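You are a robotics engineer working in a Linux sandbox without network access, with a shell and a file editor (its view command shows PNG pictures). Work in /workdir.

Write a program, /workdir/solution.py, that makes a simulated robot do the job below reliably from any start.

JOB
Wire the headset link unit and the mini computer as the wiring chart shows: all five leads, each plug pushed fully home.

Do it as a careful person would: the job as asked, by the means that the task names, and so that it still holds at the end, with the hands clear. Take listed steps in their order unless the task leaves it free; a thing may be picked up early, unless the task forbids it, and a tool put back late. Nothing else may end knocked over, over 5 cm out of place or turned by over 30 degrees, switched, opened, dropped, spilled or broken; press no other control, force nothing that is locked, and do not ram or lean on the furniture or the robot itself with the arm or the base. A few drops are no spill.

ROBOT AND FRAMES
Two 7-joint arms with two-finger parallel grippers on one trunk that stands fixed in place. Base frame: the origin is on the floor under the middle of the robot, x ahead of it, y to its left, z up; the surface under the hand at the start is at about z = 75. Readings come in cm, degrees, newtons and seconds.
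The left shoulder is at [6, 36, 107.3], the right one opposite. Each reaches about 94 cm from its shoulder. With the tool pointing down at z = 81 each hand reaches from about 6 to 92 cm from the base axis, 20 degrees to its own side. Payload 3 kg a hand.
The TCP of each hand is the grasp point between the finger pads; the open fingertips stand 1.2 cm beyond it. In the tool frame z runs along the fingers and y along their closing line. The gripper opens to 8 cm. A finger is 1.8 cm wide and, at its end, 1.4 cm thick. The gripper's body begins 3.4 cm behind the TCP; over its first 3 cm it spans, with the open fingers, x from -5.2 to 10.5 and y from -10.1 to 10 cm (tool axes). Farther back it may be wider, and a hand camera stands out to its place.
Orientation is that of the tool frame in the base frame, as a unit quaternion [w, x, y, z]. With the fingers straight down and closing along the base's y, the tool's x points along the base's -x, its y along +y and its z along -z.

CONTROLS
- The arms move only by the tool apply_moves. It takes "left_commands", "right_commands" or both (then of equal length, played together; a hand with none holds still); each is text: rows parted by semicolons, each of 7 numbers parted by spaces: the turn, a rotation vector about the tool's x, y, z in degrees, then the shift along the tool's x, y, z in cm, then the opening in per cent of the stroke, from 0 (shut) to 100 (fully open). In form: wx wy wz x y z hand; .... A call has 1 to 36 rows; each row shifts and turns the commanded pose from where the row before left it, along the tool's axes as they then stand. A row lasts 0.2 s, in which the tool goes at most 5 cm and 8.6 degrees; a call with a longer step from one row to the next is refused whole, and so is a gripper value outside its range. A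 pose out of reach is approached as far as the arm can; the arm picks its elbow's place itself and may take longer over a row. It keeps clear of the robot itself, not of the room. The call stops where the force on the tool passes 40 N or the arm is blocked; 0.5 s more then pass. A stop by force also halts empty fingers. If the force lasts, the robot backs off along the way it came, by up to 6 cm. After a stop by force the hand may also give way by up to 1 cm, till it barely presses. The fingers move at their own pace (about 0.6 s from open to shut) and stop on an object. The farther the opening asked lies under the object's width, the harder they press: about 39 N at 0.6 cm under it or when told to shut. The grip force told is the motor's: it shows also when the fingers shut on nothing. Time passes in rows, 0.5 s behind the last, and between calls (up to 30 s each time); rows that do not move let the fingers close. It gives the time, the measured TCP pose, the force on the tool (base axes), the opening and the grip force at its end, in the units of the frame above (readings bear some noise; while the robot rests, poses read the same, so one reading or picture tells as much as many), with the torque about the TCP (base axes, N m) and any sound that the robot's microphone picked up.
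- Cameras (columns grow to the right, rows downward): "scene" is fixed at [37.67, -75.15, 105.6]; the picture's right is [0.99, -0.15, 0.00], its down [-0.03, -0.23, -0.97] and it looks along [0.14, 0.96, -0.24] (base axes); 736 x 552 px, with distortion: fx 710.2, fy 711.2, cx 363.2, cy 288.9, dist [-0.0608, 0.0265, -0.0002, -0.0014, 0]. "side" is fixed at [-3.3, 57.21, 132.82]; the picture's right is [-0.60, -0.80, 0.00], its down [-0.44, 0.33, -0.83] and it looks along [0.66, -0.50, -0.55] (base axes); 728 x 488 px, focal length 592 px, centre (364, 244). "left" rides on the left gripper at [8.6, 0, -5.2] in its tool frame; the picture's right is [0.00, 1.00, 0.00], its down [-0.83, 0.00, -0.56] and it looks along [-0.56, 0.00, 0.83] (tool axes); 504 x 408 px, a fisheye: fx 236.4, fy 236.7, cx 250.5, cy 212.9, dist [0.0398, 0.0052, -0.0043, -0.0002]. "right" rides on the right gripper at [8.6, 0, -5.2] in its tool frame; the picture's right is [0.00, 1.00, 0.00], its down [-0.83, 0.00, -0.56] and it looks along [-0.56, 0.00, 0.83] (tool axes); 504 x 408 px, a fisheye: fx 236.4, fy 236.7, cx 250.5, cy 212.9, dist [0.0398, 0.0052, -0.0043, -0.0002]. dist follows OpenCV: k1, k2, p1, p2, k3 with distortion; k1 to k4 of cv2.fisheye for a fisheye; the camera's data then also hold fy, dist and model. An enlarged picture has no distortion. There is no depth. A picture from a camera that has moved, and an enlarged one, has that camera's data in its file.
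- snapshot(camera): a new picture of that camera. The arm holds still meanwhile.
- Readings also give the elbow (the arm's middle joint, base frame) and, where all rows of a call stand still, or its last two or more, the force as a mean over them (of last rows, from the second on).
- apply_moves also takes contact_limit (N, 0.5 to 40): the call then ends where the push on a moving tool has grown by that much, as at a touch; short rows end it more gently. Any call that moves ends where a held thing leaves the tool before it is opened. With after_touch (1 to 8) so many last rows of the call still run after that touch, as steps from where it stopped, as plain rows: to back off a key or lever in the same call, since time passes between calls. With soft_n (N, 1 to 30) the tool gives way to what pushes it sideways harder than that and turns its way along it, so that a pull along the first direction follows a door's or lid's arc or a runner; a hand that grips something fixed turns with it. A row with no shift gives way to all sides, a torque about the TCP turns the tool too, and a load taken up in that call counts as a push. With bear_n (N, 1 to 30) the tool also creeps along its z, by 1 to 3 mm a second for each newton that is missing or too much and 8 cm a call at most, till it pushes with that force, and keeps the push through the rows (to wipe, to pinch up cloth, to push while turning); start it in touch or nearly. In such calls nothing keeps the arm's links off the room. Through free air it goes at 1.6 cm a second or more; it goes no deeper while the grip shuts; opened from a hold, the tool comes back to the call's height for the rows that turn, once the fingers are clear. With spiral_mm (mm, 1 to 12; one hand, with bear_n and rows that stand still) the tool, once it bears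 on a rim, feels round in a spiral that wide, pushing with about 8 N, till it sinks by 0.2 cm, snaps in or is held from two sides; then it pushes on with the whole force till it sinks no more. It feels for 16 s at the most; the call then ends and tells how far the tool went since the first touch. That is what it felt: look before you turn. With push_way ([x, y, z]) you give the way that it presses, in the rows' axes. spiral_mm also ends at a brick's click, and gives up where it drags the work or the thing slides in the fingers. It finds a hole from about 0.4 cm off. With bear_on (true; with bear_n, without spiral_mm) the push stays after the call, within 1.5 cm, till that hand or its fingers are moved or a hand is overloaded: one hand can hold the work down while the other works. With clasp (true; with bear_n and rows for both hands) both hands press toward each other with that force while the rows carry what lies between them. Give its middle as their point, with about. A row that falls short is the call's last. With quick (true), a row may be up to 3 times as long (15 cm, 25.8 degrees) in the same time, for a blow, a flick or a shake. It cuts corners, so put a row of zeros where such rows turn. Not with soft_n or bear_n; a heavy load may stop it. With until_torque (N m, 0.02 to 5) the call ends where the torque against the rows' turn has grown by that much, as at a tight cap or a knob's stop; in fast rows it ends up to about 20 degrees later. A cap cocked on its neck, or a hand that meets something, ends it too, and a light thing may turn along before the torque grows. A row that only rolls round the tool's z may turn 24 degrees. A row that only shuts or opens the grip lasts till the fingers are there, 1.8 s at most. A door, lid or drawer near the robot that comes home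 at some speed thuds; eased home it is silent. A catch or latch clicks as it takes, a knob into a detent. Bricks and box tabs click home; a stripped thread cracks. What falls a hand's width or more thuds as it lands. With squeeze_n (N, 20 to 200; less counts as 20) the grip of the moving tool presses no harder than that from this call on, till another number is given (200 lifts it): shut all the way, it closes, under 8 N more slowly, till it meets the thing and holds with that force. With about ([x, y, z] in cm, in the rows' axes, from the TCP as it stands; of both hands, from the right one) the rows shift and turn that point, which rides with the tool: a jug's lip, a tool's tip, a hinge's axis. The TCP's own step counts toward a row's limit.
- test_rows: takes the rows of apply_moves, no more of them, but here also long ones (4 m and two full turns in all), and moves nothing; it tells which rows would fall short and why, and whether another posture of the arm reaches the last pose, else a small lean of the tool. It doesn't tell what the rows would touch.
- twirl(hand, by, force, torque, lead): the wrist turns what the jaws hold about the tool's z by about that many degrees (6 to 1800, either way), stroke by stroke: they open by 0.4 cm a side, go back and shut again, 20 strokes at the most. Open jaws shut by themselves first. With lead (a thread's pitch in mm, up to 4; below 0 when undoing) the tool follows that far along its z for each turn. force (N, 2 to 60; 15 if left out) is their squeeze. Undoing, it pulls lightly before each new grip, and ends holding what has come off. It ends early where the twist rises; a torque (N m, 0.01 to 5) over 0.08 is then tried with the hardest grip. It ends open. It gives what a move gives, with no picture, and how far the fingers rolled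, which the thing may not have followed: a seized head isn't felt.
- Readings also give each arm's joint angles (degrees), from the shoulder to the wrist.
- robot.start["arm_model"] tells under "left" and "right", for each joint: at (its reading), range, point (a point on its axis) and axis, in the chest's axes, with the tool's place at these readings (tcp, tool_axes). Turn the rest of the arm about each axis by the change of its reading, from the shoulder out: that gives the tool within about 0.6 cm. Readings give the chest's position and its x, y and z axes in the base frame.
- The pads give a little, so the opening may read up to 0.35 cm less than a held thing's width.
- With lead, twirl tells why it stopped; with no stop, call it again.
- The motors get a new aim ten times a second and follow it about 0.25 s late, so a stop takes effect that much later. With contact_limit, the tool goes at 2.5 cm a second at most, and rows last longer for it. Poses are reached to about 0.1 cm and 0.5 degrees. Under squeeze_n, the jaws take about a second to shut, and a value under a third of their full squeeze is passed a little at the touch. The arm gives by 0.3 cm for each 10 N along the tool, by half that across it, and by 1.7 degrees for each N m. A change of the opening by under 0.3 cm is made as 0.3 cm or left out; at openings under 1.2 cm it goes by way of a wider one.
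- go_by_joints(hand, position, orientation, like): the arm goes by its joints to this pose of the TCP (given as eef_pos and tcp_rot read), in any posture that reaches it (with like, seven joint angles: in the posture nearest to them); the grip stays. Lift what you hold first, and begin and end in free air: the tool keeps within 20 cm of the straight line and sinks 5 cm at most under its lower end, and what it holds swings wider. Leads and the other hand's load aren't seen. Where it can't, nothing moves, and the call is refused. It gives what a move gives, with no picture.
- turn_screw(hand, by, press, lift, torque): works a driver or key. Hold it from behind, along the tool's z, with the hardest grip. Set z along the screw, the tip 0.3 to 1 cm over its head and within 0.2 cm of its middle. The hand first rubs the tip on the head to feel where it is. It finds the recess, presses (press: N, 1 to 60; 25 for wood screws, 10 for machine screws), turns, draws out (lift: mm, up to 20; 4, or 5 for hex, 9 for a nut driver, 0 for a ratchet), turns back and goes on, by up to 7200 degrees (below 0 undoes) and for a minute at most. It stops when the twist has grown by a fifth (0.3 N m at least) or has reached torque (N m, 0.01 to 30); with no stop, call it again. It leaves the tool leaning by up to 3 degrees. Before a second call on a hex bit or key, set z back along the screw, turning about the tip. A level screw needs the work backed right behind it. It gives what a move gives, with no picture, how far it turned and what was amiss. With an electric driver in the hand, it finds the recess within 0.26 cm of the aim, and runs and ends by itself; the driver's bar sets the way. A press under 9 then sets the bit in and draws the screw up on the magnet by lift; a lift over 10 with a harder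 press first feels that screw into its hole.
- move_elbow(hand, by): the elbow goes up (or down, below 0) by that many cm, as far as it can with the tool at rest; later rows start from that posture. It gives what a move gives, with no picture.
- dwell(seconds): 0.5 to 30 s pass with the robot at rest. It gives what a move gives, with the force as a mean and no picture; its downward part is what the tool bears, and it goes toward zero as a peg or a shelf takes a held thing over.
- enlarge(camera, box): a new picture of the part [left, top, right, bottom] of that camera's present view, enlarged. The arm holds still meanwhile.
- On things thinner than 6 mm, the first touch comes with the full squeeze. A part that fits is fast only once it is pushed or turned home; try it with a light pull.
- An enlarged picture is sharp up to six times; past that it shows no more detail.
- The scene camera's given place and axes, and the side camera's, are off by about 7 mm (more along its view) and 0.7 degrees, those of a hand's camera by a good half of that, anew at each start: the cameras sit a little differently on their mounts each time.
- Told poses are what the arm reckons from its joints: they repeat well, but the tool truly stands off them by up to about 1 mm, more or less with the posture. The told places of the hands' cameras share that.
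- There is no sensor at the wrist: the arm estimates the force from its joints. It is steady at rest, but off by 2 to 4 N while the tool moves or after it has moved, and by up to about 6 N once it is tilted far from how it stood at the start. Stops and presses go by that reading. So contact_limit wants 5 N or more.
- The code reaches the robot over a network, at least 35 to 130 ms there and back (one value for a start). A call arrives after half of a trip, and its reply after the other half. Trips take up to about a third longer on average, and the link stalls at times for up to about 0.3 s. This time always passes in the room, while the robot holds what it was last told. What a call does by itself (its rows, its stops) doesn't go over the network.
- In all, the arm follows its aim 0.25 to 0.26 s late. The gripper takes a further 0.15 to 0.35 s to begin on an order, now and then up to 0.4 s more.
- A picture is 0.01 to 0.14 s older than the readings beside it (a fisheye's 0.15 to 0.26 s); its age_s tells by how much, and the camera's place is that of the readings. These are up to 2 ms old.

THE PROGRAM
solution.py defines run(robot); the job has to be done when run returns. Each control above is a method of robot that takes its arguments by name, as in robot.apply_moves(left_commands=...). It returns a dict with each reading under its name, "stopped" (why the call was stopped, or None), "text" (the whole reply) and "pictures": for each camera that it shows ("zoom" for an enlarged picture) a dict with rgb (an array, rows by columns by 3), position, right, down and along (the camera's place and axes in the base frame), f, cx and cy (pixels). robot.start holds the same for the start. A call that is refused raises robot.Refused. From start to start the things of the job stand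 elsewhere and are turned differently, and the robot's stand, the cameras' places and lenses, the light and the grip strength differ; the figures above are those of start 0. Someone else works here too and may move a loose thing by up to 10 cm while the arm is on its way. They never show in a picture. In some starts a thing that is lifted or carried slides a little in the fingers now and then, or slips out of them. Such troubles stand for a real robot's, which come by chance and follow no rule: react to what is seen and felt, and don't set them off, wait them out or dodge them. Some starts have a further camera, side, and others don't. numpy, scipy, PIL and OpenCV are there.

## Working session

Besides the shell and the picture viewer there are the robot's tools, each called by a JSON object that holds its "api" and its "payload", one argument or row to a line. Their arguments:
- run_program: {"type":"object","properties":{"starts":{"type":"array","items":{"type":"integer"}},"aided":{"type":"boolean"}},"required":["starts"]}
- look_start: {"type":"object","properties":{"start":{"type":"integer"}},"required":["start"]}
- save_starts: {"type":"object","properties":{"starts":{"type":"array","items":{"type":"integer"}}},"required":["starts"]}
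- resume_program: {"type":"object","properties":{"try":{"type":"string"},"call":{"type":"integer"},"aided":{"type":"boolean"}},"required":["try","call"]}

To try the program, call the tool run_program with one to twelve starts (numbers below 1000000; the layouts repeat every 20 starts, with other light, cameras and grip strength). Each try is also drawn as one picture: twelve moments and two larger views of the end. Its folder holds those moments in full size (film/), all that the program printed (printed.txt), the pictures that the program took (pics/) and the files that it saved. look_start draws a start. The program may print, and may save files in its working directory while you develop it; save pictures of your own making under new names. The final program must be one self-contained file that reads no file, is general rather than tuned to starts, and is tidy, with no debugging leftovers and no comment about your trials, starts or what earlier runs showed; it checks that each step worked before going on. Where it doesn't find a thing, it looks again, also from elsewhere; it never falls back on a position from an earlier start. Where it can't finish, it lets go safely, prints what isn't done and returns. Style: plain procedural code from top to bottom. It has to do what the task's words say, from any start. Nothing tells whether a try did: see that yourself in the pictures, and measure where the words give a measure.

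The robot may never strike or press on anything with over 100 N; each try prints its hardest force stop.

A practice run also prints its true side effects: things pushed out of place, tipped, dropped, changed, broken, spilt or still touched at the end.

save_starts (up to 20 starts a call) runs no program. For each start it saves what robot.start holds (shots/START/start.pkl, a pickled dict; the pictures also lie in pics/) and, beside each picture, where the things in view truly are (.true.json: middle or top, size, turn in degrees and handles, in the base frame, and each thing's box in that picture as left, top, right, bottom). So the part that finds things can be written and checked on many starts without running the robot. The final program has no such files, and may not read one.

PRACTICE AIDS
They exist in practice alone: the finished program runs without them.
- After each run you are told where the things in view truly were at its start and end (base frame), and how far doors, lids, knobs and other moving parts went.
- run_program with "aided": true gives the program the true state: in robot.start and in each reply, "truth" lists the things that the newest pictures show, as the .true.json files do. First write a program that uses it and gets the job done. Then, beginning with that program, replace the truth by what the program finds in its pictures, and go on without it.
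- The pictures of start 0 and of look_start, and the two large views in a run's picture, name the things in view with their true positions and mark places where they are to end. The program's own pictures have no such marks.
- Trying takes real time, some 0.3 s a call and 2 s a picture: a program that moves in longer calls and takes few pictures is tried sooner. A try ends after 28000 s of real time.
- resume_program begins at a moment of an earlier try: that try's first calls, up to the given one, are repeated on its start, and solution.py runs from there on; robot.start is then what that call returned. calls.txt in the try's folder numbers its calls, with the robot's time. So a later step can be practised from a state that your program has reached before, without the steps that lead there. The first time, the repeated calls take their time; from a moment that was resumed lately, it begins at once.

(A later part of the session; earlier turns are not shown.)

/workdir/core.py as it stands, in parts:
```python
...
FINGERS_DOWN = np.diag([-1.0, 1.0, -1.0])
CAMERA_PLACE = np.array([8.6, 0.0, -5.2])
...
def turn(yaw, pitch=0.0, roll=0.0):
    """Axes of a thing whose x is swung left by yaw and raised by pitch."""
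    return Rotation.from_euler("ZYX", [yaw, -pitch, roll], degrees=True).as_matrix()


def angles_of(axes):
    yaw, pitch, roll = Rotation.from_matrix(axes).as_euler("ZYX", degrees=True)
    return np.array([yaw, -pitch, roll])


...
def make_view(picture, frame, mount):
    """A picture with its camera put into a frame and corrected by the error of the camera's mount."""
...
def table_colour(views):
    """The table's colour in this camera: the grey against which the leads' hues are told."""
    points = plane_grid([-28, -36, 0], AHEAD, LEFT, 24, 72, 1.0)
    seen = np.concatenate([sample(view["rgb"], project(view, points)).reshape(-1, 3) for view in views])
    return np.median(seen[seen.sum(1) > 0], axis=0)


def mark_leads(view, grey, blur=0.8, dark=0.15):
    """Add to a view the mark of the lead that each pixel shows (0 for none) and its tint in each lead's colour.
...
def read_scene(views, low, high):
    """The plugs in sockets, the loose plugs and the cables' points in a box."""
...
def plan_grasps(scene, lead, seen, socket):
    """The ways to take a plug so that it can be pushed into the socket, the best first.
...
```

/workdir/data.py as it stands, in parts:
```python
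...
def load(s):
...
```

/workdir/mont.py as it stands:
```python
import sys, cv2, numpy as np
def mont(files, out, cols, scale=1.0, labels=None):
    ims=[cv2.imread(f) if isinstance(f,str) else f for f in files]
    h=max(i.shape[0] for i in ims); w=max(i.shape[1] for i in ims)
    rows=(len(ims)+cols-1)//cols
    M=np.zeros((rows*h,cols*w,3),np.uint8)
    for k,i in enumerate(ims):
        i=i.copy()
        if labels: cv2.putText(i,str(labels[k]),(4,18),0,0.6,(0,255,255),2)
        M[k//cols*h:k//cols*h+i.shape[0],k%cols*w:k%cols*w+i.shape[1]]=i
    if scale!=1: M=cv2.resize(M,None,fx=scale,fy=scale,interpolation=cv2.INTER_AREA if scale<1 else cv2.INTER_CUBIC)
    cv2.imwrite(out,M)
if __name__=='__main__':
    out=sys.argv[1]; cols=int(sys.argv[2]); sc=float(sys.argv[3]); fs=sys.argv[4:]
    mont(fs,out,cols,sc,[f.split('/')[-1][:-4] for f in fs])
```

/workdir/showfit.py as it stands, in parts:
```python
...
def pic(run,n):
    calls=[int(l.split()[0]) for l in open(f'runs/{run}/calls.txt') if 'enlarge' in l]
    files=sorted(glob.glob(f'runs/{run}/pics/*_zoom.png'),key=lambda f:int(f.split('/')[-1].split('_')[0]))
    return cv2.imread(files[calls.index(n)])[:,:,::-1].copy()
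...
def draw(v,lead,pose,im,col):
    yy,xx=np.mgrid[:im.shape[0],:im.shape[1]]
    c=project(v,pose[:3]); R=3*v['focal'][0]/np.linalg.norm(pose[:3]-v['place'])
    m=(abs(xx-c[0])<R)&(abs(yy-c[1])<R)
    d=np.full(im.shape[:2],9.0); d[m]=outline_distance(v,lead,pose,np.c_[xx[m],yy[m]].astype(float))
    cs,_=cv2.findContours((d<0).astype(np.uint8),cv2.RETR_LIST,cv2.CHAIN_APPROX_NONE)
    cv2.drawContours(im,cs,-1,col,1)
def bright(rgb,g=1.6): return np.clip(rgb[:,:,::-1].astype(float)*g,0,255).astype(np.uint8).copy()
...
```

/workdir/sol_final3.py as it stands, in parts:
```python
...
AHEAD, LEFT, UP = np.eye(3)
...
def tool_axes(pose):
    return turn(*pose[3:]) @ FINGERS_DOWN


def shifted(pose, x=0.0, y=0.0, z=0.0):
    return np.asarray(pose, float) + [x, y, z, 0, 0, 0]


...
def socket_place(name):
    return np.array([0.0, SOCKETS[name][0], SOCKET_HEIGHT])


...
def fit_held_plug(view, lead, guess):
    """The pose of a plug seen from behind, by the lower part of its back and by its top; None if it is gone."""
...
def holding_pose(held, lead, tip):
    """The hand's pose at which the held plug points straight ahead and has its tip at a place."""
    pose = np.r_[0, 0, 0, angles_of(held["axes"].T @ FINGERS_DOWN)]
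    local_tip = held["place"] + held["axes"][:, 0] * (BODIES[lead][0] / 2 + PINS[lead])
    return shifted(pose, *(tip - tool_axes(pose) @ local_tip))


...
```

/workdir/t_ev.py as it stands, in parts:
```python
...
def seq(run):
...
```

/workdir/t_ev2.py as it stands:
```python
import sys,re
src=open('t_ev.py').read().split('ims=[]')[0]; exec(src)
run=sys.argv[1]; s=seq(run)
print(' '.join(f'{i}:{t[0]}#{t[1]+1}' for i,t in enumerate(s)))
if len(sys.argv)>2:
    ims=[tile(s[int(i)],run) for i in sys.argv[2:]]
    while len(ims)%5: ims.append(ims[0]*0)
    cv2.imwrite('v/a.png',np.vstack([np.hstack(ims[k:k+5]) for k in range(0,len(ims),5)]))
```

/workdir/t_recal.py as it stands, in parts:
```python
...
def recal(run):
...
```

```bash
cd /workdir && python3 t_ev2.py 036_start5505; cat t_ev.py; awk '{printf "%s:%s:%s ", $1,$2,substr($4,1,3)}' runs/036_start5505/calls.txt | fold -w 220
```

```text
0:S#52 1:S#54 2:S#56 3:S#59 4:S#61 5:S#63 6:S#76 7:S#78 8:S#80 9:N#83 10:H#89 11:S#104 12:S#106 13:S#108 14:N#111 15:H#117 16:S#132 17:S#134 18:S#136 19:S#138 20:S#140 21:S#142 22:N#149 23:H#155 24:S#171 25:S#173 26:S#175 27:N#178 28:H#184 29:S#202 30:S#204 31:S#206 32:S#208 33:S#210 34:S#212 35:N#215 36:H#221 37:H#223 38:H#243 39:S#249 40:S#251 41:S#253 42:S#265 43:S#267 44:S#269 45:N#272 46:H#278 47:S#292 48:S#294 49:S#296 50:N#299 51:H#305 52:S#321 53:S#323 54:S#325 55:S#328 56:S#330 57:S#332 58:N#335 59:H#341 60:S#358 61:S#360 62:S#362 63:N#365 64:H#371 65:S#388 66:S#390 67:S#392 68:S#394 69:S#396 70:S#398 71:N#401 72:H#407 73:S#428 74:S#430 75:S#432 76:N#435 77:H#441 78:S#459 79:S#461 80:S#463 81:I#466 82:I#468 83:I#470 84:I#472 85:I#474 86:I#476 87:I#479 88:I#481 89:I#483 90:I#485
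import glob,json,sys,numpy as np,cv2
def seq(run):
    L=[l.split() for l in open(f'runs/{run}/calls.txt') if l.split() and l.split()[0].isdigit()]
    calls=[k for k,l in enumerate(L) if l[-1]=='enlarge']
    F=sorted(glob.glob(f'runs/{run}/pics/*_zoom.json'),key=lambda f:int(f.split('/')[-1].split('_')[0]))
    s=[]
    for k,f in zip(calls,F):
        z=json.load(open(f))['position'][2]-75; s.append(['S' if abs(z-27)<0.7 else 'I' if abs(z-25)<0.7 else 'x',k,f[:-4]+'png',L[k][1]])
    first=next(i for i in range(13,99) if ''.join(t[0] for t in s[i:i+3])=='SSS'); s=s[first:]
    for i,t in enumerate(s):
        if t[0]=='x': t[0]='N' if s[i-1][0]=='S' else 'H'
    return s
def tile(t,run):
    im=cv2.resize(np.clip(cv2.imread(t[2])[::-1,::-1]*1.5,0,255).astype(np.uint8),(280,280),interpolation=cv2.INTER_AREA); cv2.putText(im,f'{run[9:]} {t[0]} #{t[1]+1} {t[3]}s',(3,15),0,0.5,(0,255,255),1); return im
ims=[]
for run in ('027_start2117','026_start501','026_start804'):
    s=seq(run)
    for i,t in enumerate(s):
        if t[0]=='N' and s[i+1][0]!='H': ims.append(tile(t,run)); print(run,t[1],'calls to next survey',s[i+1][1]-t[1])
run='026_start1107'; H=[t for t in seq(run) if t[0]=='H']; ims+=[tile(t,run) for t in H[6:]]
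while len(ims)%5: ims.append(ims[0]*0)
cv2.imwrite('v/a.png',np.vstack([np.hstack(ims[k:k+5]) for k in range(0,len(ims),5)]))
1:1.0:app 2:2.0:app 3:2.1:sna 4:2.2:sna 5:5.2:app 6:6.0:app 7:8.3:go_ 8:8.4:tes 9:10.6:app 10:10.8:enl 11:10.9:tes 12:13.0:app 13:13.1:enl 14:13.3:tes 15:15.7:app 16:15.8:enl 17:16.1:tes 18:18.5:app 19:18.6:enl 20:18.8:t
es 21:20.8:app 22:20.9:enl 23:23.4:app 24:23.7:enl 25:26.0:app 26:26.1:enl 27:27.9:app 28:28.0:enl 29:29.8:app 30:29.9:enl 31:34.4:app 32:35.2:app 33:37.7:go_ 34:37.8:tes 35:40.0:app 36:40.1:enl 37:40.3:tes 38:42.3:app 3
9:42.4:enl 40:42.6:tes 41:45.1:app 42:45.2:enl 43:45.4:tes 44:47.8:app 45:47.9:enl 46:48.1:tes 47:50.1:app 48:50.3:enl 49:52.7:app 50:52.8:enl 51:55.2:app 52:55.3:enl 53:57.1:app 54:57.2:enl 55:59.1:app 56:59.3:enl 57:63
.2:app 58:65.6:app 59:65.7:enl 60:67.5:app 61:67.6:enl 62:69.5:app 63:69.6:enl 64:71.3:tes 65:72.6:tes 66:75.0:app 67:77.4:app 68:79.0:app 69:80.0:app 70:81.3:app 71:83.3:app 72:84.5:app 73:86.0:app 74:92.4:app 75:94.4:a
pp 76:94.5:enl 77:96.4:app 78:96.5:enl 79:98.3:app 80:98.4:enl 81:100.3:tes 82:102.7:app 83:102.8:enl 84:105.3:app 85:106.9:app 86:107.9:app 87:109.3:app 88:112.3:app 89:112.5:enl 90:114.0:app 91:115.0:app 92:116.0:app 9
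3:116.8:app 94:117.6:app 95:118.5:app 96:119.3:app 97:120.2:app 98:121.0:app 99:121.8:app 100:123.9:app 101:125.1:app 102:132.9:app 103:134.9:app 104:135.1:enl 105:136.9:app 106:137.0:enl 107:138.9:app 108:139.0:enl 109:
140.6:tes 110:143.4:app 111:143.5:enl 112:146.0:app 113:147.6:app 114:148.6:app 115:149.8:app 116:152.8:app 117:152.9:enl 118:154.4:app 119:155.4:app 120:156.5:app 121:157.3:app 122:158.1:app 123:158.9:app 124:159.7:app 
125:160.5:app 126:161.3:app 127:162.2:app 128:163.8:app 129:165.0:app 130:172.6:app 131:174.4:app 132:174.5:enl 133:176.3:app 134:176.5:enl 135:178.3:app 136:178.4:enl 137:182.6:app 138:182.7:enl 139:184.8:app 140:184.9:
enl 141:186.9:app 142:187.0:enl 143:187.9:tes 144:188.0:tes 145:188.1:tes 146:188.2:tes 147:188.4:tes 148:191.2:app 149:191.4:enl 150:193.9:app 151:195.5:app 152:196.5:app 153:197.7:app 154:201.9:app 155:202.0:enl 156:20
3.5:app 157:204.5:app 158:205.5:app 159:206.3:app 160:207.1:app 161:207.9:app 162:208.8:app 163:209.6:app 164:210.6:app 165:211.4:app 166:213.3:app 167:214.5:app 168:222.5:app 169:223.3:app 170:224.9:app 171:225.0:enl 17
2:226.9:app 173:227.0:enl 174:228.9:app 175:229.0:enl 176:230.1:tes 177:234.0:app 178:234.1:enl 179:236.5:app 180:238.1:app 181:239.1:app 182:240.4:app 183:245.6:app 184:245.6:enl 185:247.1:app 186:248.1:app 187:249.2:ap
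p 188:249.9:app 189:250.8:app 190:251.6:app 191:252.4:app 192:253.2:app 193:254.1:app 194:254.9:app 195:255.7:app 196:258.1:app 197:259.3:app 198:266.9:app 199:268.3:app 200:271.9:go_ 201:273.9:app 202:274.1:enl 203:275.
9:app 204:276.0:enl 205:277.8:app 206:277.9:enl 207:280.6:app 208:280.6:enl 209:282.5:app 210:282.6:enl 211:284.4:app 212:284.5:enl 213:285.7:tes 214:288.1:app 215:288.2:enl 216:290.7:app 217:292.3:app 218:293.3:app 219:
294.5:app 220:297.4:app 221:297.5:enl 222:299.0:app 223:299.1:enl 224:300.6:app 225:301.6:app 226:302.6:app 227:303.4:app 228:304.3:app 229:305.1:app 230:314.6:app 231:315.4:app 232:316.2:app 233:317.1:app 234:317.9:app 
235:318.7:app 236:319.5:app 237:320.3:app 238:321.1:app 239:322.0:app 240:322.8:app 241:324.4:app 242:326.1:app 243:326.2:enl 244:327.6:app 245:329.1:app 246:330.3:app 247:337.3:app 248:339.1:app 249:339.2:enl 250:341.0:
app 251:341.1:enl 252:342.9:app 253:343.0:enl 254:345.8:tes 255:347.9:app 256:350.4:app 257:352.0:app 258:353.0:app 259:354.2:app 260:356.2:app 261:357.5:app 262:358.9:app 263:365.7:app 264:367.5:app 265:367.6:enl 266:36
9.4:app 267:369.6:enl 268:371.4:app 269:371.5:enl 270:372.9:tes 271:375.3:app 272:375.4:enl 273:378.1:app 274:379.7:app 275:380.9:app 276:382.1:app 277:385.5:app 278:385.6:enl 279:387.1:app 280:388.1:app 281:389.1:app 28
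2:390.0:app 283:390.8:app 284:391.6:app 285:392.4:app 286:393.2:app 287:394.1:app 288:396.5:app 289:397.7:app 290:405.5:app 291:407.3:app 292:407.4:enl 293:409.2:app 294:409.3:enl 295:411.1:app 296:411.3:enl 297:412.4:te
s 298:416.1:app 299:416.2:enl 300:418.7:app 301:420.3:app 302:421.3:app 303:422.5:app 304:425.9:app 305:426.0:enl 306:427.5:app 307:428.6:app 308:429.6:app 309:430.4:app 310:431.3:app 311:432.1:app 312:432.9:app 313:433.
7:app 314:434.6:app 315:435.4:app 316:436.2:app 317:438.3:app 318:439.5:app 319:446.9:app 320:448.9:app 321:449.1:enl 322:450.9:app 323:451.0:enl 324:452.8:app 325:452.9:enl 326:457.3:app 327:459.9:app 328:460.0:enl 329:
461.8:app 330:461.9:enl 331:463.7:app 332:463.8:enl 333:464.6:tes 334:467.4:app 335:467.5:enl 336:469.9:app 337:471.6:app 338:472.6:app 339:473.8:app 340:477.4:app 341:477.5:enl 342:479.2:app 343:480.2:app 344:481.2:app 
345:482.0:app 346:482.8:app 347:483.7:app 348:484.5:app 349:485.3:app 350:486.1:app 351:486.9:app 352:487.8:app 353:488.7:app 354:490.3:app 355:491.5:app 356:499.2:app 357:501.0:app 358:501.1:enl 359:502.9:app 360:503.0:
enl 361:504.8:app 362:504.9:enl 363:506.2:tes 364:509.6:app 365:509.7:enl 366:512.4:app 367:514.0:app 368:515.0:app 369:516.3:app 370:520.7:app 371:520.8:enl 372:522.3:app 373:523.3:app 374:524.4:app 375:525.1:app 376:52
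6.0:app 377:526.8:app 378:527.6:app 379:528.4:app 380:529.2:app 381:530.0:app 382:530.8:app 383:531.6:app 384:533.7:app 385:534.9:app 386:542.5:app 387:544.5:app 388:544.6:enl 389:546.4:app 390:546.5:enl 391:548.4:app 39
2:548.5:enl 393:551.9:app 394:552.0:enl 395:553.8:app 396:553.9:enl 397:555.7:app 398:555.8:enl 399:556.9:tes 400:560.8:app 401:560.9:enl 402:563.6:app 403:565.2:app 404:566.3:app 405:567.5:app 406:571.3:app 407:571.4:en
l 408:572.9:app 409:573.9:app 410:575.0:app 411:575.8:app 412:576.6:app 413:577.5:app 414:578.3:app 415:579.2:app 416:580.0:app 417:580.8:app 418:581.6:app 419:582.4:app 420:583.2:app 421:585.2:app 422:586.4:app 423:592.
8:app 424:594.2:app 425:595.0:app 426:599.3:go_ 427:601.3:app 428:601.4:enl 429:603.2:app 430:603.3:enl 431:605.2:app 432:605.3:enl 433:605.8:tes 434:609.8:app 435:609.9:enl 436:612.4:app 437:614.1:app 438:615.1:app 439:
616.3:app 440:620.8:app 441:620.9:enl 442:622.4:app 443:623.4:app 444:624.5:app 445:625.3:app 446:626.1:app 447:626.9:app 448:627.7:app 449:628.5:app 450:629.3:app 451:630.1:app 452:630.9:app 453:631.7:app 454:632.5:app 
455:634.2:app 456:635.4:app 457:642.6:app 458:644.6:app 459:644.8:enl 460:646.6:app 461:646.7:enl 462:648.5:app 463:648.6:enl 464:651.6:app 465:654.0:app 466:654.1:enl 467:655.8:app 468:655.9:enl 469:657.6:app 470:657.7:
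enl 471:659.6:app 472:659.7:enl 473:661.4:app 474:661.5:enl 475:663.4:app 476:663.5:enl 477:667.0:app 478:670.2:app 479:670.3:enl 480:672.1:app 481:672.2:enl 482:673.9:app 483:674.0:enl 484:676.3:app 485:676.4:enl 486:67
8.9:app 
```

```bash
cd /workdir && python3 - <<'E'
import cv2,numpy as np
exec(open('t_ev.py').read().split('ims=[]')[0])
s=seq('036_start5505')
ims=[]
for i in (33,35,36,37,38,40,45,46):
    im=cv2.resize(np.clip(cv2.imread(s[i][2])[::-1,::-1]*1.5,0,255).astype(np.uint8),(420,420),interpolation=cv2.INTER_AREA)
    cv2.putText(im,f'{s[i][0]} #{s[i][1]+1} {s[i][3]}s',(3,15),0,0.55,(0,255,255),1); ims.append(im)
cv2.imwrite('v/a.png',np.vstack([np.hstack(ims[:4]),np.hstack(ims[4:])]))
E
```

```text
(no output)
```

View /workdir/v/a.png

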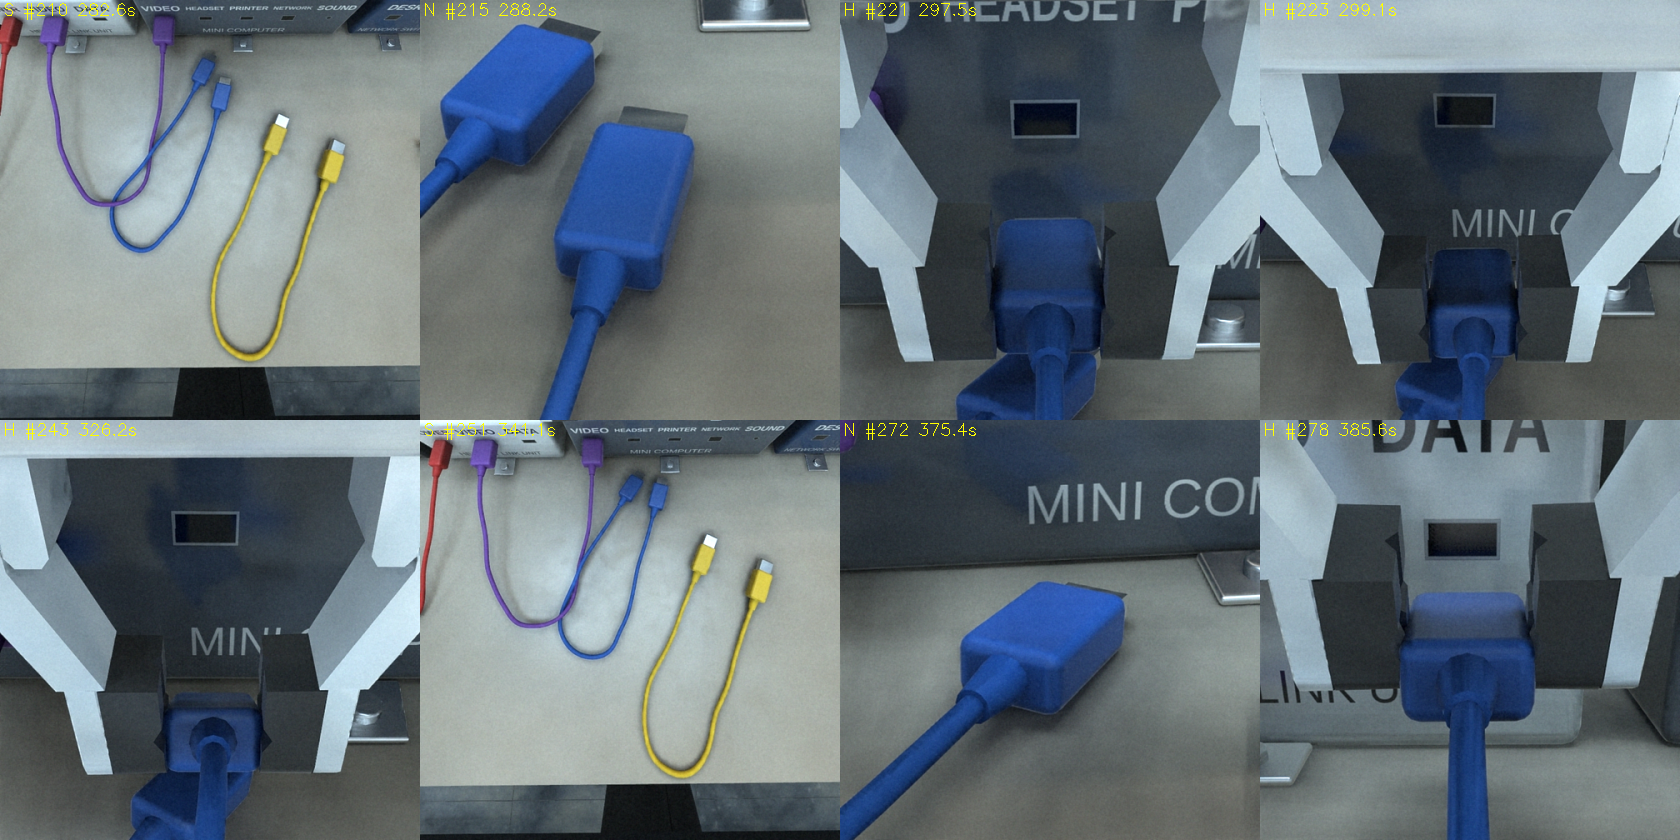

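```bash
cd /workdir && cat dev2.py; echo ------; cat dev5.py | head -120; echo -----; cat dev5_tail.py; cat brief.sh lg.sh
```

```text
# ======== development logging
import pickle, time, traceback, os
np.set_printoptions(suppress=True, linewidth=220, precision=2)
_LIMIT = 1400
_J = {}
def _log(*a):
    j = _J.get("job")
    t = j["reply"].get("time_s", 0) if j else 0
    line = "%6.1f #%d " % (t, _J.get("n", 0)) + " ".join(str(x) for x in a)
    open("log.txt", "a").write(line + "\n")
def _wrap(name, after, before=None):
    f = globals()[name]
    def g(*a, **k):
        if a and isinstance(a[0], dict) and "robot" in a[0]: _J["job"] = a[0]
        if before: before(*a, **k)
        r = f(*a, **k)
        after(r, *a, **k)
        return r
    globals()[name] = g
class _Counting:
    def __init__(s, r): s.r = r; s.start = r.start; s.Refused = r.Refused
    def __getattr__(s, n):
        f = getattr(s.r, n)
        def g(**k):
            _J["n"] = _J.get("n", 0) + 1
            if _J["n"] > _LIMIT: raise RuntimeError("call limit")
            return f(**k)
        return g
def _strip(v): return {k: x for k, x in v.items() if k not in ("picture", "rgb", "marks", "tints", "shade")} | {"n": v.get("n")}
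def _a_look(r, job, hand, pts): r["n"] = _J["n"]; _J.setdefault("views", []).append(r); _J["views"] = _J["views"][-3:]
_wrap("look", _a_look)
def _q(job, hand): return " ".join("%.0f" % a for a in job["reply"][hand + "_joint angles"])
def _a_rows(r, job, hand, poses, **o):
    rep = job["reply"]
    if not r: _log("STOP", hand, rep["stopped"] or [l for l in rep["text"].split("\n") if "out of reach" in l], read_pose(job, hand), "goal", poses[-1], "F", read_force(job, hand), _q(job, hand))
    if "heard" in rep["text"] and ("snap" not in rep["text"] or job["opening"][hand] > 0 or read_pose(job, hand)[0] < -3.5): _log("HEARD", [l for l in rep["text"].split("\n") if "heard" in l])
    if "spiral_mm" in o: _log("  SPIRAL", [l for l in rep["text"].split("\n") if not l.startswith(("left_", "right_", "chest", "time"))], read_pose(job, hand) - poses[-1], read_force(job, hand))
_wrap("send_rows", _a_rows)
def _a_push(r, job, hand, d, idle): _J.setdefault("trace", []).append("%.2f:%.0f%s" % (r[1], r[0], "*" if "snap" in job["reply"]["text"] else ""))
_wrap("push_ahead", _a_push)
def _a_ease(r, job, hand, *a, **k): _log("  push", " ".join(_J.pop("trace", [])), "F", read_force(job, hand).round(0), _q(job, hand))
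_wrap("push_home", _a_ease)
def _a_survey(r, job, hand, *a):
    _log("survey", hand, np.array(a), " ".join("%s%d+%d" % (k[0], len(r["sitting"][k]), len(r["loose"][k])) for k in WIRING if plugs_of(r, k)))
    pickle.dump({"scene": {**r, "cables": r["cables"].astype(np.float32), "marks": r["marks"].astype(np.uint8)}, "views": [_strip(v) for v in _J["views"]], "grey": job["grey"][hand], "args": a}, open("survey%03d.pkl" % _J["n"], "wb"))
_wrap("survey", _a_survey)
_wrap("calibrate", lambda r, job, hand: _log("calibrate", hand, r, job["frame"][hand][0], job["mount"][hand]))
_wrap("set_posture", lambda r, job, hand: _log("posture", hand, _q(job, hand)))
_wrap("note_progress", lambda r, job, scene, lead: _log(" state", lead, "in", np.array([p[0] + 1.5 for p in scene["sitting"][lead].values()]), *[p.round(1) for p in scene["loose"][lead]], "todo", [s for _, s in r]))
_wrap("choose_grasp", lambda r, job, hand, scene, lead, seen, socket: _log(" plan", socket, r and (r["pose"].round(1), round(r["opening"], 1), round(r["score"], 2), bool(r["clean"]))))
_wrap("in_reach", lambda r, job, hand, poses: r or _log("  UNREACHABLE", poses[:2][-1].round(0)))
def _a_tasks(r, scene, lead, plug, loops):
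    for d in r: d["who"] = (lead + ("*" if loops else ""), plug)
    if not r: _log(" DRAG None", lead, plug.round(1), bool(loops))
_wrap("plan_drags", _a_tasks)
def _a_drag(r, job, hand, scene, lead, stuck):
    if r is None: return
    lead, plug = r["who"]
    _log(" DRAG", lead, "behind", r["behind"], "score %.1f" % r["score"], r["start"][[0, 1, 3]].round(1), (r["goal"] - r["start"])[[0, 1, 3]].round(1), "from", plug[[0, 1, 3]].round(1), "to", carried_along(plug, r["start"], r["goal"])[[0, 1, 3]].round(1))
_wrap("choose_drag", _a_drag)
def _a_insp(r, job, hand, lead, socket):
    _log(" inspect", socket, r and np.array(r)); _dump_fit(_J["views"][-1], lead, socket, r)
_wrap("inspect_plug", _a_insp)
_wrap("wire_lead", lambda r, job, lead: r or _log(" WAIT", lead, job["in the way"]))
_wrap("take", lambda r, job, hand, pose, w: _log("  take", r, read_pose(job, hand)[:3] - pose[:3], job["reply"][hand + "_grip_width"], w, _q(job, hand)))
def _dump_fit(view, lead, guess, r):
    pickle.dump({"view": _strip(view), "lead": lead, "guess": guess, "fit": r, "grey": _J["job"]["grey"]}, open("fit%03d.pkl" % _J["n"], "wb"))
def _a_fit(r, views, lead, guess, spread, outlines=None):
    if len(views) == 1 and outlines is None and spread[0] == 0.3:
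        _log("  near", r[0] - guess, "support %.2f" % r[1]); _dump_fit(views[0], lead, guess, r)
_wrap("fit_plug", _a_fit)
def _a_held(r, view, lead, guess): _log("  held", None if r is None else r - guess); _dump_fit(view, lead, guess, (guess if r is None else r, 0))
_wrap("fit_held_plug", _a_held)
_wrap("sight_plug_and_socket", lambda r, job, hand, lead, socket, held: _log("  socket", socket, (r[1] - socket_place(socket))[1:], "width", job["reply"][hand + "_grip_width"]))
_wrap("lay_down", lambda r, job, hand, spot: _log(" LAY", spot.round(1), read_pose(job, hand).round(1)))
_wrap("plug_in", lambda r, job, hand, lead, socket, held: _log(" plug_in", socket, r))
_wrap("best_order", lambda r, job, leads: len(leads) > 1 and _log("order", r, "%.0f" % sum(hindrance(job, a, b) for a, b in itertools.combinations(r, 2))))
_run = run
def run(robot):
    t0 = time.time()
    try:
        _run(_Counting(robot))
    except Exception:
        _log(traceback.format_exc()); print(traceback.format_exc()[-600:])
    _log("END real", round(time.time() - t0))
------


# ======== development logging
import pickle, time, traceback, os
np.set_printoptions(suppress=True, linewidth=220, precision=2)
_LIMIT = 1400
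_J = {}
def _log(*a):
    j = _J.get("job")
    t = j["reply"].get("time_s", 0) if j else 0
    line = "%6.1f #%d " % (t, _J.get("n", 0)) + " ".join(str(x) for x in a)
    open("log.txt", "a").write(line + "\n")
def _wrap(name, after, before=None):
    f = globals()[name]
    def g(*a, **k):
        if a and isinstance(a[0], dict) and "robot" in a[0]: _J["job"] = a[0]
        if before: before(*a, **k)
        r = f(*a, **k)
        after(r, *a, **k)
        return r
    globals()[name] = g
class _Counting:
    def __init__(s, r): s.r = r; s.start = {**r.dwell(seconds=0.5), "pictures": {h: r.snapshot(camera=h)["pictures"][h] for h in SIDES}}; s.Refused = r.Refused
    def __getattr__(s, n):
        f = getattr(s.r, n)
        def g(**k):
            _J["n"] = _J.get("n", 0) + 1
            if _J["n"] > _LIMIT: raise RuntimeError("call limit")
            return f(**k)
        return g
def _strip(v): return {k: x for k, x in v.items() if k not in ("picture", "rgb", "marks", "tints", "shade")} | {"n": v.get("n")}
def _a_look(r, job, hand, pts): r["n"] = _J["n"]; _J.setdefault("views", []).append(r); _J["views"] = _J["views"][-3:]
_wrap("look", _a_look)
def _q(job, hand): return " ".join("%.0f" % a for a in job["reply"][hand + "_joint angles"])
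def _a_rows(r, job, hand, poses, **o):
    rep = job["reply"]
    if not r: _log("STOP", hand, rep["stopped"] or [l for l in rep["text"].split("\n") if "out of reach" in l], read_pose(job, hand), "goal", poses[-1], "F", read_force(job, hand), _q(job, hand))
    if "heard" in rep["text"] and ("snap" not in rep["text"] or job["opening"][hand] > 0 or read_pose(job, hand)[0] < -3.5): _log("HEARD", [l for l in rep["text"].split("\n") if "heard" in l])
    if "spiral_mm" in o: _log("  SPIRAL", [l for l in rep["text"].split("\n") if not l.startswith(("left_", "right_", "chest", "time"))], read_pose(job, hand) - poses[-1], read_force(job, hand))
_wrap("send_rows", _a_rows)
def _a_push(r, job, hand, d, idle): _J.setdefault("trace", []).append("%.2f:%.0f%s" % (r[1], r[0], "*" if "snap" in job["reply"]["text"] else ""))
_wrap("push_ahead", _a_push)
def _a_ease(r, job, hand, *a, **k): _log("  push", " ".join(_J.pop("trace", [])), "F", read_force(job, hand).round(0), _q(job, hand))
_wrap("push_home", _a_ease)
def _a_survey(r, job, hand, *a):
    _log("survey", hand, np.array(a), " ".join("%s%d+%d" % (k[0], len(r["sitting"][k]), len(r["loose"][k])) for k in WIRING if plugs_of(r, k)))
    pickle.dump({"scene": {**r, "cables": r["cables"].astype(np.float32), "marks": r["marks"].astype(np.uint8)}, "views": [_strip(v) for v in _J["views"]], "grey": job["grey"][hand], "args": a}, open("survey%03d.pkl" % _J["n"], "wb"))
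_wrap("survey", _a_survey)
_wrap("calibrate", lambda r, job, hand: _log("calibrate", hand, r, job["frame"][hand][0], job["mount"][hand]))
_wrap("set_posture", lambda r, job, hand: _log("posture", hand, _q(job, hand)))
_wrap("note_progress", lambda r, job, scene, lead: _log(" state", lead, "in", np.array([p[0] + 1.5 for p in scene["sitting"][lead].values()]), *[p.round(1) for p in scene["loose"][lead]], "todo", [s for _, s in r]))
_wrap("choose_grasp", lambda r, job, hand, scene, lead, seen, socket: _log(" plan", socket, r and (r["pose"].round(1), round(r["opening"], 1), round(r["score"], 2), bool(r["clean"]))))
_wrap("in_reach", lambda r, job, hand, poses: r or _log("  UNREACHABLE", poses[:2][-1].round(0)))
def _a_tasks(r, scene, lead, plug, loops):
    for d in r: d["who"] = (lead + ("*" if loops else ""), plug)
    if not r: _log(" DRAG None", lead, plug.round(1), bool(loops))
_wrap("plan_drags", _a_tasks)
def _a_drag(r, job, hand, scene, lead, stuck):
    if r is None: return
    lead, plug = r["who"]
    _log(" DRAG", lead, "behind", r["behind"], "score %.1f" % r["score"], r["start"][[0, 1, 3]].round(1), (r["goal"] - r["start"])[[0, 1, 3]].round(1), "from", plug[[0, 1, 3]].round(1), "to", carried_along(plug, r["start"], r["goal"])[[0, 1, 3]].round(1))
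_wrap("choose_drag", _a_drag)
def _a_insp(r, job, hand, lead, socket):
    _log(" inspect", socket, r and np.array(r)); _dump_fit(_J["views"][-1], lead, socket, r)
_wrap("inspect_plug", _a_insp)
_wrap("wire_lead", lambda r, job, lead: r or _log(" WAIT", lead, job["in the way"]))
_wrap("take", lambda r, job, hand, pose, w: _log("  take", r, read_pose(job, hand)[:3] - pose[:3], job["reply"][hand + "_grip_width"], w, _q(job, hand)))
def _dump_fit(view, lead, guess, r):
    pickle.dump({"view": _strip(view), "lead": lead, "guess": guess, "fit": r, "grey": _J["job"]["grey"]}, open("fit%03d.pkl" % _J["n"], "wb"))
def _a_fit(r, views, lead, guess, spread, outlines=None):
    if len(views) == 1 and outlines is None and spread[0] == 0.3:
        _log("  near", r[0] - guess, "support %.2f" % r[1]); _dump_fit(views[0], lead, guess, r)
_wrap("fit_plug", _a_fit)
def _a_held(r, view, lead, guess): _log("  held", None if r is None else r - guess); _dump_fit(view, lead, guess, (guess if r is None else r, 0))
_wrap("fit_held_plug", _a_held)
_wrap("sight_plug_and_socket", lambda r, job, hand, lead, socket, held: _log("  socket", socket, (r[1] - socket_place(socket))[1:], "width", job["reply"][hand + "_grip_width"]))
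_wrap("lay_down", lambda r, job, hand, spot: _log(" LAY", spot.round(1), read_pose(job, hand).round(1)))
_wrap("plug_in", lambda r, job, hand, lead, socket, held: _log(" plug_in", socket, r))
_wrap("best_order", lambda r, job, leads: len(leads) > 1 and _log("order", r, "%.0f" % sum(hindrance(job, a, b) for a, b in itertools.combinations(r, 2))))
_run = run
def run(robot):
    t0 = time.time()
    try:
        _run(_Counting(robot))
    except Exception:
        _log(traceback.format_exc()); print(traceback.format_exc()[-600:])
    _log("END real", round(time.time() - t0))
_CAL = {'left': [[56.529, 0.646, 75.05], 0.153, [0.018, 0.148, 0.81, -0.655, 0.203, 0.031]], 'right': [[56.476, 0.572, 75.047], 0.056, [-0.343, 0.098, -0.521, -0.559, -0.199, -0.057]]}
def find_devices(job):
    for hand in SIDES:
        o, yaw, m = _CAL[hand]; set_frame(job, hand, o, yaw); job["mount"][hand] = np.array(m); job["opening"][hand] = 4.5
    job["home"] |= set(SOCKETS) - {"link DATA"}
    return True
def wire_all(job):
    survey(job, "left", -9, 43)
    for _ in range(3):
        wire_lead(job, "blue")
        if not open_leads(job): break
    for s in WIRING["blue"] + WIRING["purple"]: inspect_plug(job, "left", "blue" if s in WIRING["blue"] else "purple", s)
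-----
_CAL = {'left': [[56.529, 0.646, 75.05], 0.153, [0.018, 0.148, 0.81, -0.655, 0.203, 0.031]], 'right': [[56.476, 0.572, 75.047], 0.056, [-0.343, 0.098, -0.521, -0.559, -0.199, -0.057]]}
def find_devices(job):
    for hand in SIDES:
        o, yaw, m = _CAL[hand]; set_frame(job, hand, o, yaw); job["mount"][hand] = np.array(m); job["opening"][hand] = 4.5
    job["home"] |= set(SOCKETS) - {"link DATA"}
    return True
def wire_all(job):
    survey(job, "left", -9, 43)
    for _ in range(3):
        wire_lead(job, "blue")
        if not open_leads(job): break
    for s in WIRING["blue"] + WIRING["purple"]: inspect_plug(job, "left", "blue" if s in WIRING["blue"] else "purple", s)
#!/bin/bash
# brief.sh run...: only what is irregular
for r in "$@"; do echo "== $r $(./lg.sh $r 'order' | head -1 | cut -d'(' -f2)"; ./lg.sh $r 'plan.*False|plan.*None|DRAG|WAIT|SPIRAL|STOP|take False|held None|plug_in.*False|UNREA|HEARD|END|Error|calibrate.*False' 400 | sed -E 's/stopped in row//; s/PINCH \{.pose.: /PINCH/; s/ \((left|right) hand\)//; s/; the commanded pose is now the measured one//; s/\(the readings are from after the stop\)//; s/the force on the tool passed its limit at/FORCE/; s/it sank and bears again, or is held from two sides/spiral/; s/out of reach, approached as far as the arm can/OOR/; s/\(1 is at the shoulder\)//; s/([0-9]\.[0-9]{2})[0-9]+/\1/g; s/[][()]//g; s/, / /g' | cut -c1-${W:-140} | awk '/UNREACH/{u++;next}{print}END{if(u)print "  unreachable x" u}'; done
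#!/bin/bash
# lg.sh run [grep -E pattern]
sed 's/np.float64//g; s/array//g; s/  */ /g; s/\[ /[/g; s/the force on the tool changed by as much as was asked; the commanded pose now lies on the row.s line, as far along as the tool got/touch/' runs/$1/log.txt | grep -E "${2:-.}" | cut -c1-${3:-200}
```

```bash
cd /workdir && cat t_recal.py; echo ----; cat t_hv.py | head -60; ls runs/036_start5505/pics | sed -n '1,12p'; cat runs/036_start5505/pics/$(ls runs/036_start5505/pics | grep zoom.json | head -1)
```

```text
"""offline re-calibration of a finished run from its saved pictures"""
import sys,glob,json,numpy as np,cv2
import core
from core import *
np.set_printoptions(suppress=True,precision=3,linewidth=200)
def pic(f):
    j=json.load(open(f)); j['rgb']=cv2.imread(f[:-4]+'png')[...,::-1].copy(); return j
def recal(run):
    L=[l.split() for l in open(f'runs/{run}/calls.txt') if l.split() and l.split()[0].isdigit()]
    calls=[k+1 for k,l in enumerate(L) if l[-1]=='enlarge']; joints=[k+1 for k,l in enumerate(L) if l[-1]=='go_by_joints']
    F=sorted(glob.glob(f'runs/{run}/pics/*_zoom.json'),key=lambda f:int(f.split('/')[-1].split('_')[0]))
    wide=[pic(sorted(glob.glob(f'runs/{run}/pics/*_{h}.json'))[1]) for h in SIDES]
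    place,_=find_row([make_view(p,BASE_FRAME,np.zeros(6)) for p in wide])
    out={}
    for hand,j0 in zip(SIDES,joints):
        job={'frame':{hand:(np.array([*place,75.0]),np.eye(3))},'mount':{hand:np.zeros(6)},'aim':{hand:np.zeros(6)},'opening':{hand:5.0}}
        first=pic(f'runs/{run}/pics/000_{hand}.json'); A=np.array([first[k] for k in('right','down','along')]).T
        sockets=[];pads=[]
        for c,f in zip(calls,F):
            if c<j0: continue
            p=pic(f); z=p['position'][2]-75
            if abs(z-27)<0.7: break
            view=make_view(p,job['frame'][hand],job['mount'][hand])
            if L[c-3][-1]=='test_rows': sockets+=sight_sockets(view,0.5 if len(sockets)>5 else 1.5)
            else:
                o,ax=job['frame'][hand]; t=np.radians(-20)
                cam=np.array([[0,1,0],[-0.8265,0,-0.5631],[-0.5631,0,0.8265]]).T
                ax2=np.array([p[k] for k in('right','down','along')]).T
                tool=tool_axes([0,0,0,0,-20,0]); pose=np.r_[ax.T@(np.array(p['position'])-o)-tool@CAMERA_PLACE,0,-20,0]
                job['reply']={hand+'_grip_width':5.0}
                core.read_pose=lambda j,h:pose; core.look=lambda j,h,q:view
                pads=core.sight_pads(job,hand)
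            if sockets: m=fit_row(job,hand,sockets+pads)
        out[hand]=([*job['frame'][hand][0].round(3)],round(angles_of(job['frame'][hand][1])[0],3),[*job['mount'][hand].round(3)]); print(hand,len(sockets),len(pads),m)
    return json.loads(json.dumps(out))
if __name__=='__main__': print(recal(sys.argv[1]))
----
from showfit import *
# t_hv.py run:n ...  in-hand pictures with the guess (yellow) and a new fit (green)
ims=[]
for a in sys.argv[1:]:
    run,n=a.split(':'); F=loadfit(run,int(n)); v=F['view']; g=F['grey']['left' if F['lead'] in('red','purple','blue') else 'right']
    mark_leads(v,g,1.5,0.04); r=fit_held_plug(v,F['lead'],F['guess'])
    im=bright(v['rgb'],2.0); im0=im.copy()
    draw(v,F['lead'],F['guess'],im,(0,255,255))
    if r is not None: draw(v,F['lead'],r,im,(0,255,0)); print(a,r-F['guess'])
    ims+=[im0[::-1,::-1].copy(),im[::-1,::-1].copy()]
mont(ims,'v/a.png',4,1.0)
000_left.json
000_left.png
000_right.json
000_right.png
000_scene.json
000_scene.png
000_side.json
000_side.png
003_left.json
003_left.png
004_right.json
004_right.png
{"position": [41.79, 26.02, 93.77], "right": [0.0011, 1.0, -0.0013], "down": [0.5588, 0.0005, 0.8293], "along": [0.8293, -0.0016, -0.5588], "f": 356.1, "cx": 253.0, "cy": 346.2, "age_s": 0.235}
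```

```bash
cd /workdir && python3 t_recal.py 036_start5505; cat showfit.py | head -40
```

```text
left 17 0 0.007769979191477861
right 22 2 0.006650749341668486
{'left': [[56.267, 0.451, 74.647], -0.163, [-0.018, -0.27, 0.028, 0.295, -0.224, 0.61]], 'right': [[56.351, 0.545, 75.01], 0.004, [-0.35, -0.337, -0.21, -0.369, -0.033, 0.317]]}
import sys,pickle,glob,cv2,numpy as np
from core import *
from mont import mont
np.set_printoptions(suppress=True,linewidth=200,precision=2)
def pic(run,n):
    calls=[int(l.split()[0]) for l in open(f'runs/{run}/calls.txt') if 'enlarge' in l]
    files=sorted(glob.glob(f'runs/{run}/pics/*_zoom.png'),key=lambda f:int(f.split('/')[-1].split('_')[0]))
    return cv2.imread(files[calls.index(n)])[:,:,::-1].copy()
def loadfit(run,n):
    F=pickle.load(open(f'runs/{run}/fit{n:03d}.pkl','rb'))
    v=F['view']; v['rgb']=pic(run,v['n'])
    g=F['grey']; g=g['left' if F['lead'] in('red','purple','blue') else 'right']
    mark_leads(v,g); return F
def draw(v,lead,pose,im,col):
    yy,xx=np.mgrid[:im.shape[0],:im.shape[1]]
    c=project(v,pose[:3]); R=3*v['focal'][0]/np.linalg.norm(pose[:3]-v['place'])
    m=(abs(xx-c[0])<R)&(abs(yy-c[1])<R)
    d=np.full(im.shape[:2],9.0); d[m]=outline_distance(v,lead,pose,np.c_[xx[m],yy[m]].astype(float))
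    cs,_=cv2.findContours((d<0).astype(np.uint8),cv2.RETR_LIST,cv2.CHAIN_APPROX_NONE)
    cv2.drawContours(im,cs,-1,col,1)
def bright(rgb,g=1.6): return np.clip(rgb[:,:,::-1].astype(float)*g,0,255).astype(np.uint8).copy()
if __name__=='__main__':
    run=sys.argv[1]; ims=[]
    for n in map(int,sys.argv[2:]):
        F=loadfit(run,n); v=F['view']; im=bright(v['rgb'])
        draw(v,F['lead'],F['guess'],im,(0,255,255)); draw(v,F['lead'],F['fit'][0],im,(0,255,0))
        ims.append(im[::-1,::-1].copy())
    mont(ims,'v/a.png',3,1.0,sys.argv[2:])
```

```bash
cd /workdir && python3 - <<'E'
import glob,json
run='036_start5505'
F=sorted(glob.glob(f'runs/{run}/pics/*_zoom.json'),key=lambda f:int(f.split('/')[-1].split('_')[0]))
for f in F[:19]:
    j=json.load(open(f)); print(f.split('/')[-1], j['position'], j['along'], j['f'])
E
```

```text
012_zoom.json [41.79, 26.02, 93.77] [0.8293, -0.0016, -0.5588] 356.1
015_zoom.json [42.95, 7.93, 93.7] [0.75, 0.3622, -0.5535] 404.7
019_zoom.json [37.69, 17.19, 89.11] [0.9524, 0.0065, -0.3051] 427.7
022_zoom.json [42.54, 25.8, 93.44] [0.7533, -0.3478, -0.5582] 409.7
026_zoom.json [41.12, 6.4, 93.3] [0.8317, -0.0008, -0.5553] 353.4
028_zoom.json [36.0, 6.39, 102.4] [0.2449, -0.0012, -0.9696] 284.6
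031_zoom.json [34.23, 25.48, 101.91] [0.5206, 0.0004, -0.8538] 117.5
033_zoom.json [43.23, 17.49, 101.89] [0.2904, 0.0012, -0.9569] 117.5
035_zoom.json [34.2, 9.44, 101.92] [0.5165, 0.0007, -0.8563] 117.5
043_zoom.json [41.79, -23.97, 93.8] [0.8299, -0.0039, -0.558] 351.6
046_zoom.json [42.77, -6.78, 93.91] [0.7535, -0.3476, -0.558] 405.8
050_zoom.json [37.75, -16.4, 89.35] [0.9528, -0.0027, -0.3036] 424.4
053_zoom.json [42.43, -24.87, 93.89] [0.7552, 0.348, -0.5555] 420.4
057_zoom.json [41.12, -5.42, 93.8] [0.8333, -0.0024, -0.5528] 360.2
059_zoom.json [35.98, -5.4, 102.95] [0.2432, 0.0014, -0.97] 296.7
062_zoom.json [34.19, -24.4, 102.16] [0.5158, 0.0025, -0.8567] 117.5
064_zoom.json [43.2, -16.45, 102.14] [0.2866, -0.0021, -0.9581] 117.5
066_zoom.json [34.18, -8.39, 102.09] [0.5193, -0.0009, -0.8546] 117.5
070_zoom.json [34.26, 20.43, 101.9] [0.5192, 0.0002, -0.8546] 195.9
```

```bash
cd /workdir && sed -i "s/if abs(z-27)<0.7: break/if abs(z-27)<0.7 and p['f']<200: break/" t_recal.py && python3 t_recal.py 036_start5505 && cat > t_5505.py <<'E'
from t_recal import *
from showfit import draw,bright
from mont import mont
import core, importlib
run='036_start5505'
C=recal(run); o,yaw,m=C['left']; frame=(np.array(o),turn(yaw)); m=np.array(m)
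importlib.reload(core)
L=[l.split() for l in open(f'runs/{run}/calls.txt')]
calls=[k+1 for k,l in enumerate(L) if l[-1]=='enlarge']
F=sorted(glob.glob(f'runs/{run}/pics/*_zoom.json'),key=lambda f:int(f.split('/')[-1].split('_')[0]))
P={c:f for c,f in zip(calls,F)}
grey=table_colour([make_view(pic(P[c]),frame,m) for c in (26,28,30)])
views=[mark_leads(make_view(pic(P[c]),frame,m),grey) for c in (208,210,212)]
sc=read_scene(views,[-34,-15,0.1],[-0.1,20,7])
print(sc['loose'])
first=pic(f'runs/{run}/pics/000_left.json')
cam=np.array([[0,1,0],[-0.8265,0,-0.5631],[-0.5631,0,0.8265]]).T
def pose_of(c):
    p=pic(P[c]); A=frame[1].T@np.array([p[k] for k in('right','down','along')]).T
    tool=A@cam.T
    U,_,V=np.linalg.svd(tool); tool=U@V
    return np.r_[frame[1].T@(np.array(p['position'])-frame[0])-tool@CAMERA_PLACE,angles_of(tool@FINGERS_DOWN)]
for c in (215,221,223,243,272,278,299,305): print(c,pose_of(c))
import pickle; pickle.dump((P,frame,m,grey,sc,{c:pose_of(c) for c in P}),open('v/5505.pkl','wb'))
for pl in sc['loose']['blue']:
    g=plan_grasps(sc,'blue',pl,'computer HEADSET')[0]; print(g['pose'],g['pushing'],g['opening'])
E
python3 t_5505.py
```

```text
left 17 2 0.008372405522782208
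right 22 2 0.006650749341668486
{'left': [[56.27, 0.449, 74.886], -0.149, [-0.036, -0.137, -0.118, 0.101, -0.185, 0.615]], 'right': [[56.351, 0.545, 75.01], 0.004, [-0.35, -0.337, -0.21, -0.369, -0.033, 0.317]]}
left 17 2 0.008372405522782208
right 22 2 0.006650749341668486
{'red': [], 'purple': [], 'blue': [array([ -4.82,   1.9 ,   0.72, -25.26,  -2.77,   4.53]), array([ -7.81,  -0.08,   0.75, -13.59,  -0.48,   1.11])], 'yellow': [array([-12.5 ,  -5.63,   0.92, -27.09,  -5.93,  -3.37]), array([-15.17, -11.22,   0.89, -26.77,  -1.57,   5.93])], 'green': []}
215 [-9.52 -0.24  7.4  -0.39  6.   -0.03]
221 [-6.02  1.54  3.89  0.07  5.96  0.06]
223 [-5.8   1.42  4.3  -0.01 -9.82 -1.04]
243 [ -5.27   1.45   4.84  -0.5  -12.72  -0.97]
272 [-7.36  2.08  7.16 -4.78 23.89  0.16]
278 [-5.49 12.76  4.17  0.17 23.65 -0.3 ]
299 [-11.38   0.27   6.8  -35.16  28.63  -0.26]
305 [-6.21  1.37  4.01  0.21 28.37 -0.4 ]Traceback (most recent call last):
  File "/workdir/t_5505.py", line 26, in <module>
    g=plan_grasps(sc,'blue',pl,'computer HEADSET')[0]; print(g['pose'],g['pushing'],g['opening'])
      ~~~~~~~~~~~~~~~~~~~~~~~~~~~~~~~~~~~~~~~~~~~~^^^
IndexError: list index out of range
```

```bash
cd /workdir && cat > t_5505b.py <<'E'
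from t_recal import *
from showfit import draw,bright
from mont import mont
import pickle
P,frame,m,grey,sc,poses=pickle.load(open('v/5505.pkl','rb'))
pl=sc['loose']['blue'][1]
for g in plan_grasps(sc,'blue',pl,'computer HEADSET')[:4]: print(g['pose'],g['pushing'],g['opening'],g['score'])
g=plan_grasps(sc,'blue',pl,'computer HEADSET')[0]
pose=g['pose']; plug=g['plug']
axes=turn(pose[3],plug[4]); middle=g['point']+axes[:,0]*np.linalg.norm(plug[:3]-g['point'])
held={"place": (middle - pose[:3]) @ tool_axes(pose) * [1, 0, 1], "axes": tool_axes(pose).T @ axes}
print(held['place'])
ims=[]
for c in (221,223,243):
    v=mark_leads(make_view(pic(P[c]),frame,m),grey,1.5,0.04); pose=poses[c]; tool=tool_axes(pose)
    guess=np.r_[pose[:3]+tool@held['place'],angles_of(tool@held['axes'])]
    fits=[fit_held_plug(v,'blue',shifted(guess,z=s)) for s in (0,.45,-.45)]
    print(c,'guess',guess,*fits,sep='\n   ')
    r=next((f for f in fits if f is not None),None)
    im=bright(v['rgb'],2.0); im0=im.copy(); draw(v,'blue',guess,im,(0,255,255))
    if r is not None:
        draw(v,'blue',r,im,(0,255,0)); held={"place": (r[:3] - pose[:3]) @ tool, "axes": tool.T @ turn(*r[3:])}
        print('   held',held['place'],'goal',holding_pose(held,'blue',socket_place('computer HEADSET')-0.5*AHEAD))
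    ims+=[im0[::-1,::-1].copy(),im[::-1,::-1].copy()]
mont([ims[i] for i in (0,2,4,1,3,5)],'v/a.png',3,1.0)
E
python3 t_5505b.py
```

```text
[-8.86 -0.21  1.44 -0.59  6.    0.  ] [-2.49  1.6   5.09  0.    6.    0.  ] 3.5090837762792315 0.19118206328255294
[-8.97 -0.21  1.51 -0.59 12.    0.  ] [-2.6   1.6   5.16  0.   12.    0.  ] 3.5090837762792315 0.17440363604566156
[-9.1  -0.21  1.57 -0.59 18.    0.  ] [-2.73  1.6   5.22  0.   18.    0.  ] 3.5090837762792315 0.11352786981811991
[ -9.15   0.24   1.61 -13.59  24.     0.  ] [-2.87  1.6   5.26  0.   24.    0.  ] 2.3 0.10214008291271248
[-0.97  0.    0.99]
221
   guess
   [-4.95  1.54  3.01  0.08 -0.04  0.06]
   None
   [-4.87  1.56  2.77 -0.14 24.85  1.13]
   None
   held [-1.03  0.02  1.24] goal [ -3.47   1.61   5.7   -0.17 -18.89  -1.04]
223
   guess
   [-4.99  1.42  2.91  0.15  9.08 -0.02]
   None
   [ -5.94   2.03   2.52  -0.24 -10.71   0.55]
   None
   held [-0.16  0.65  1.77] goal [-3.09  1.    5.98  0.23  0.89 -1.63]
243
   guess
   [ -5.5    2.07   3.07  -0.73 -13.61   0.61]
   None
   None
   None
```

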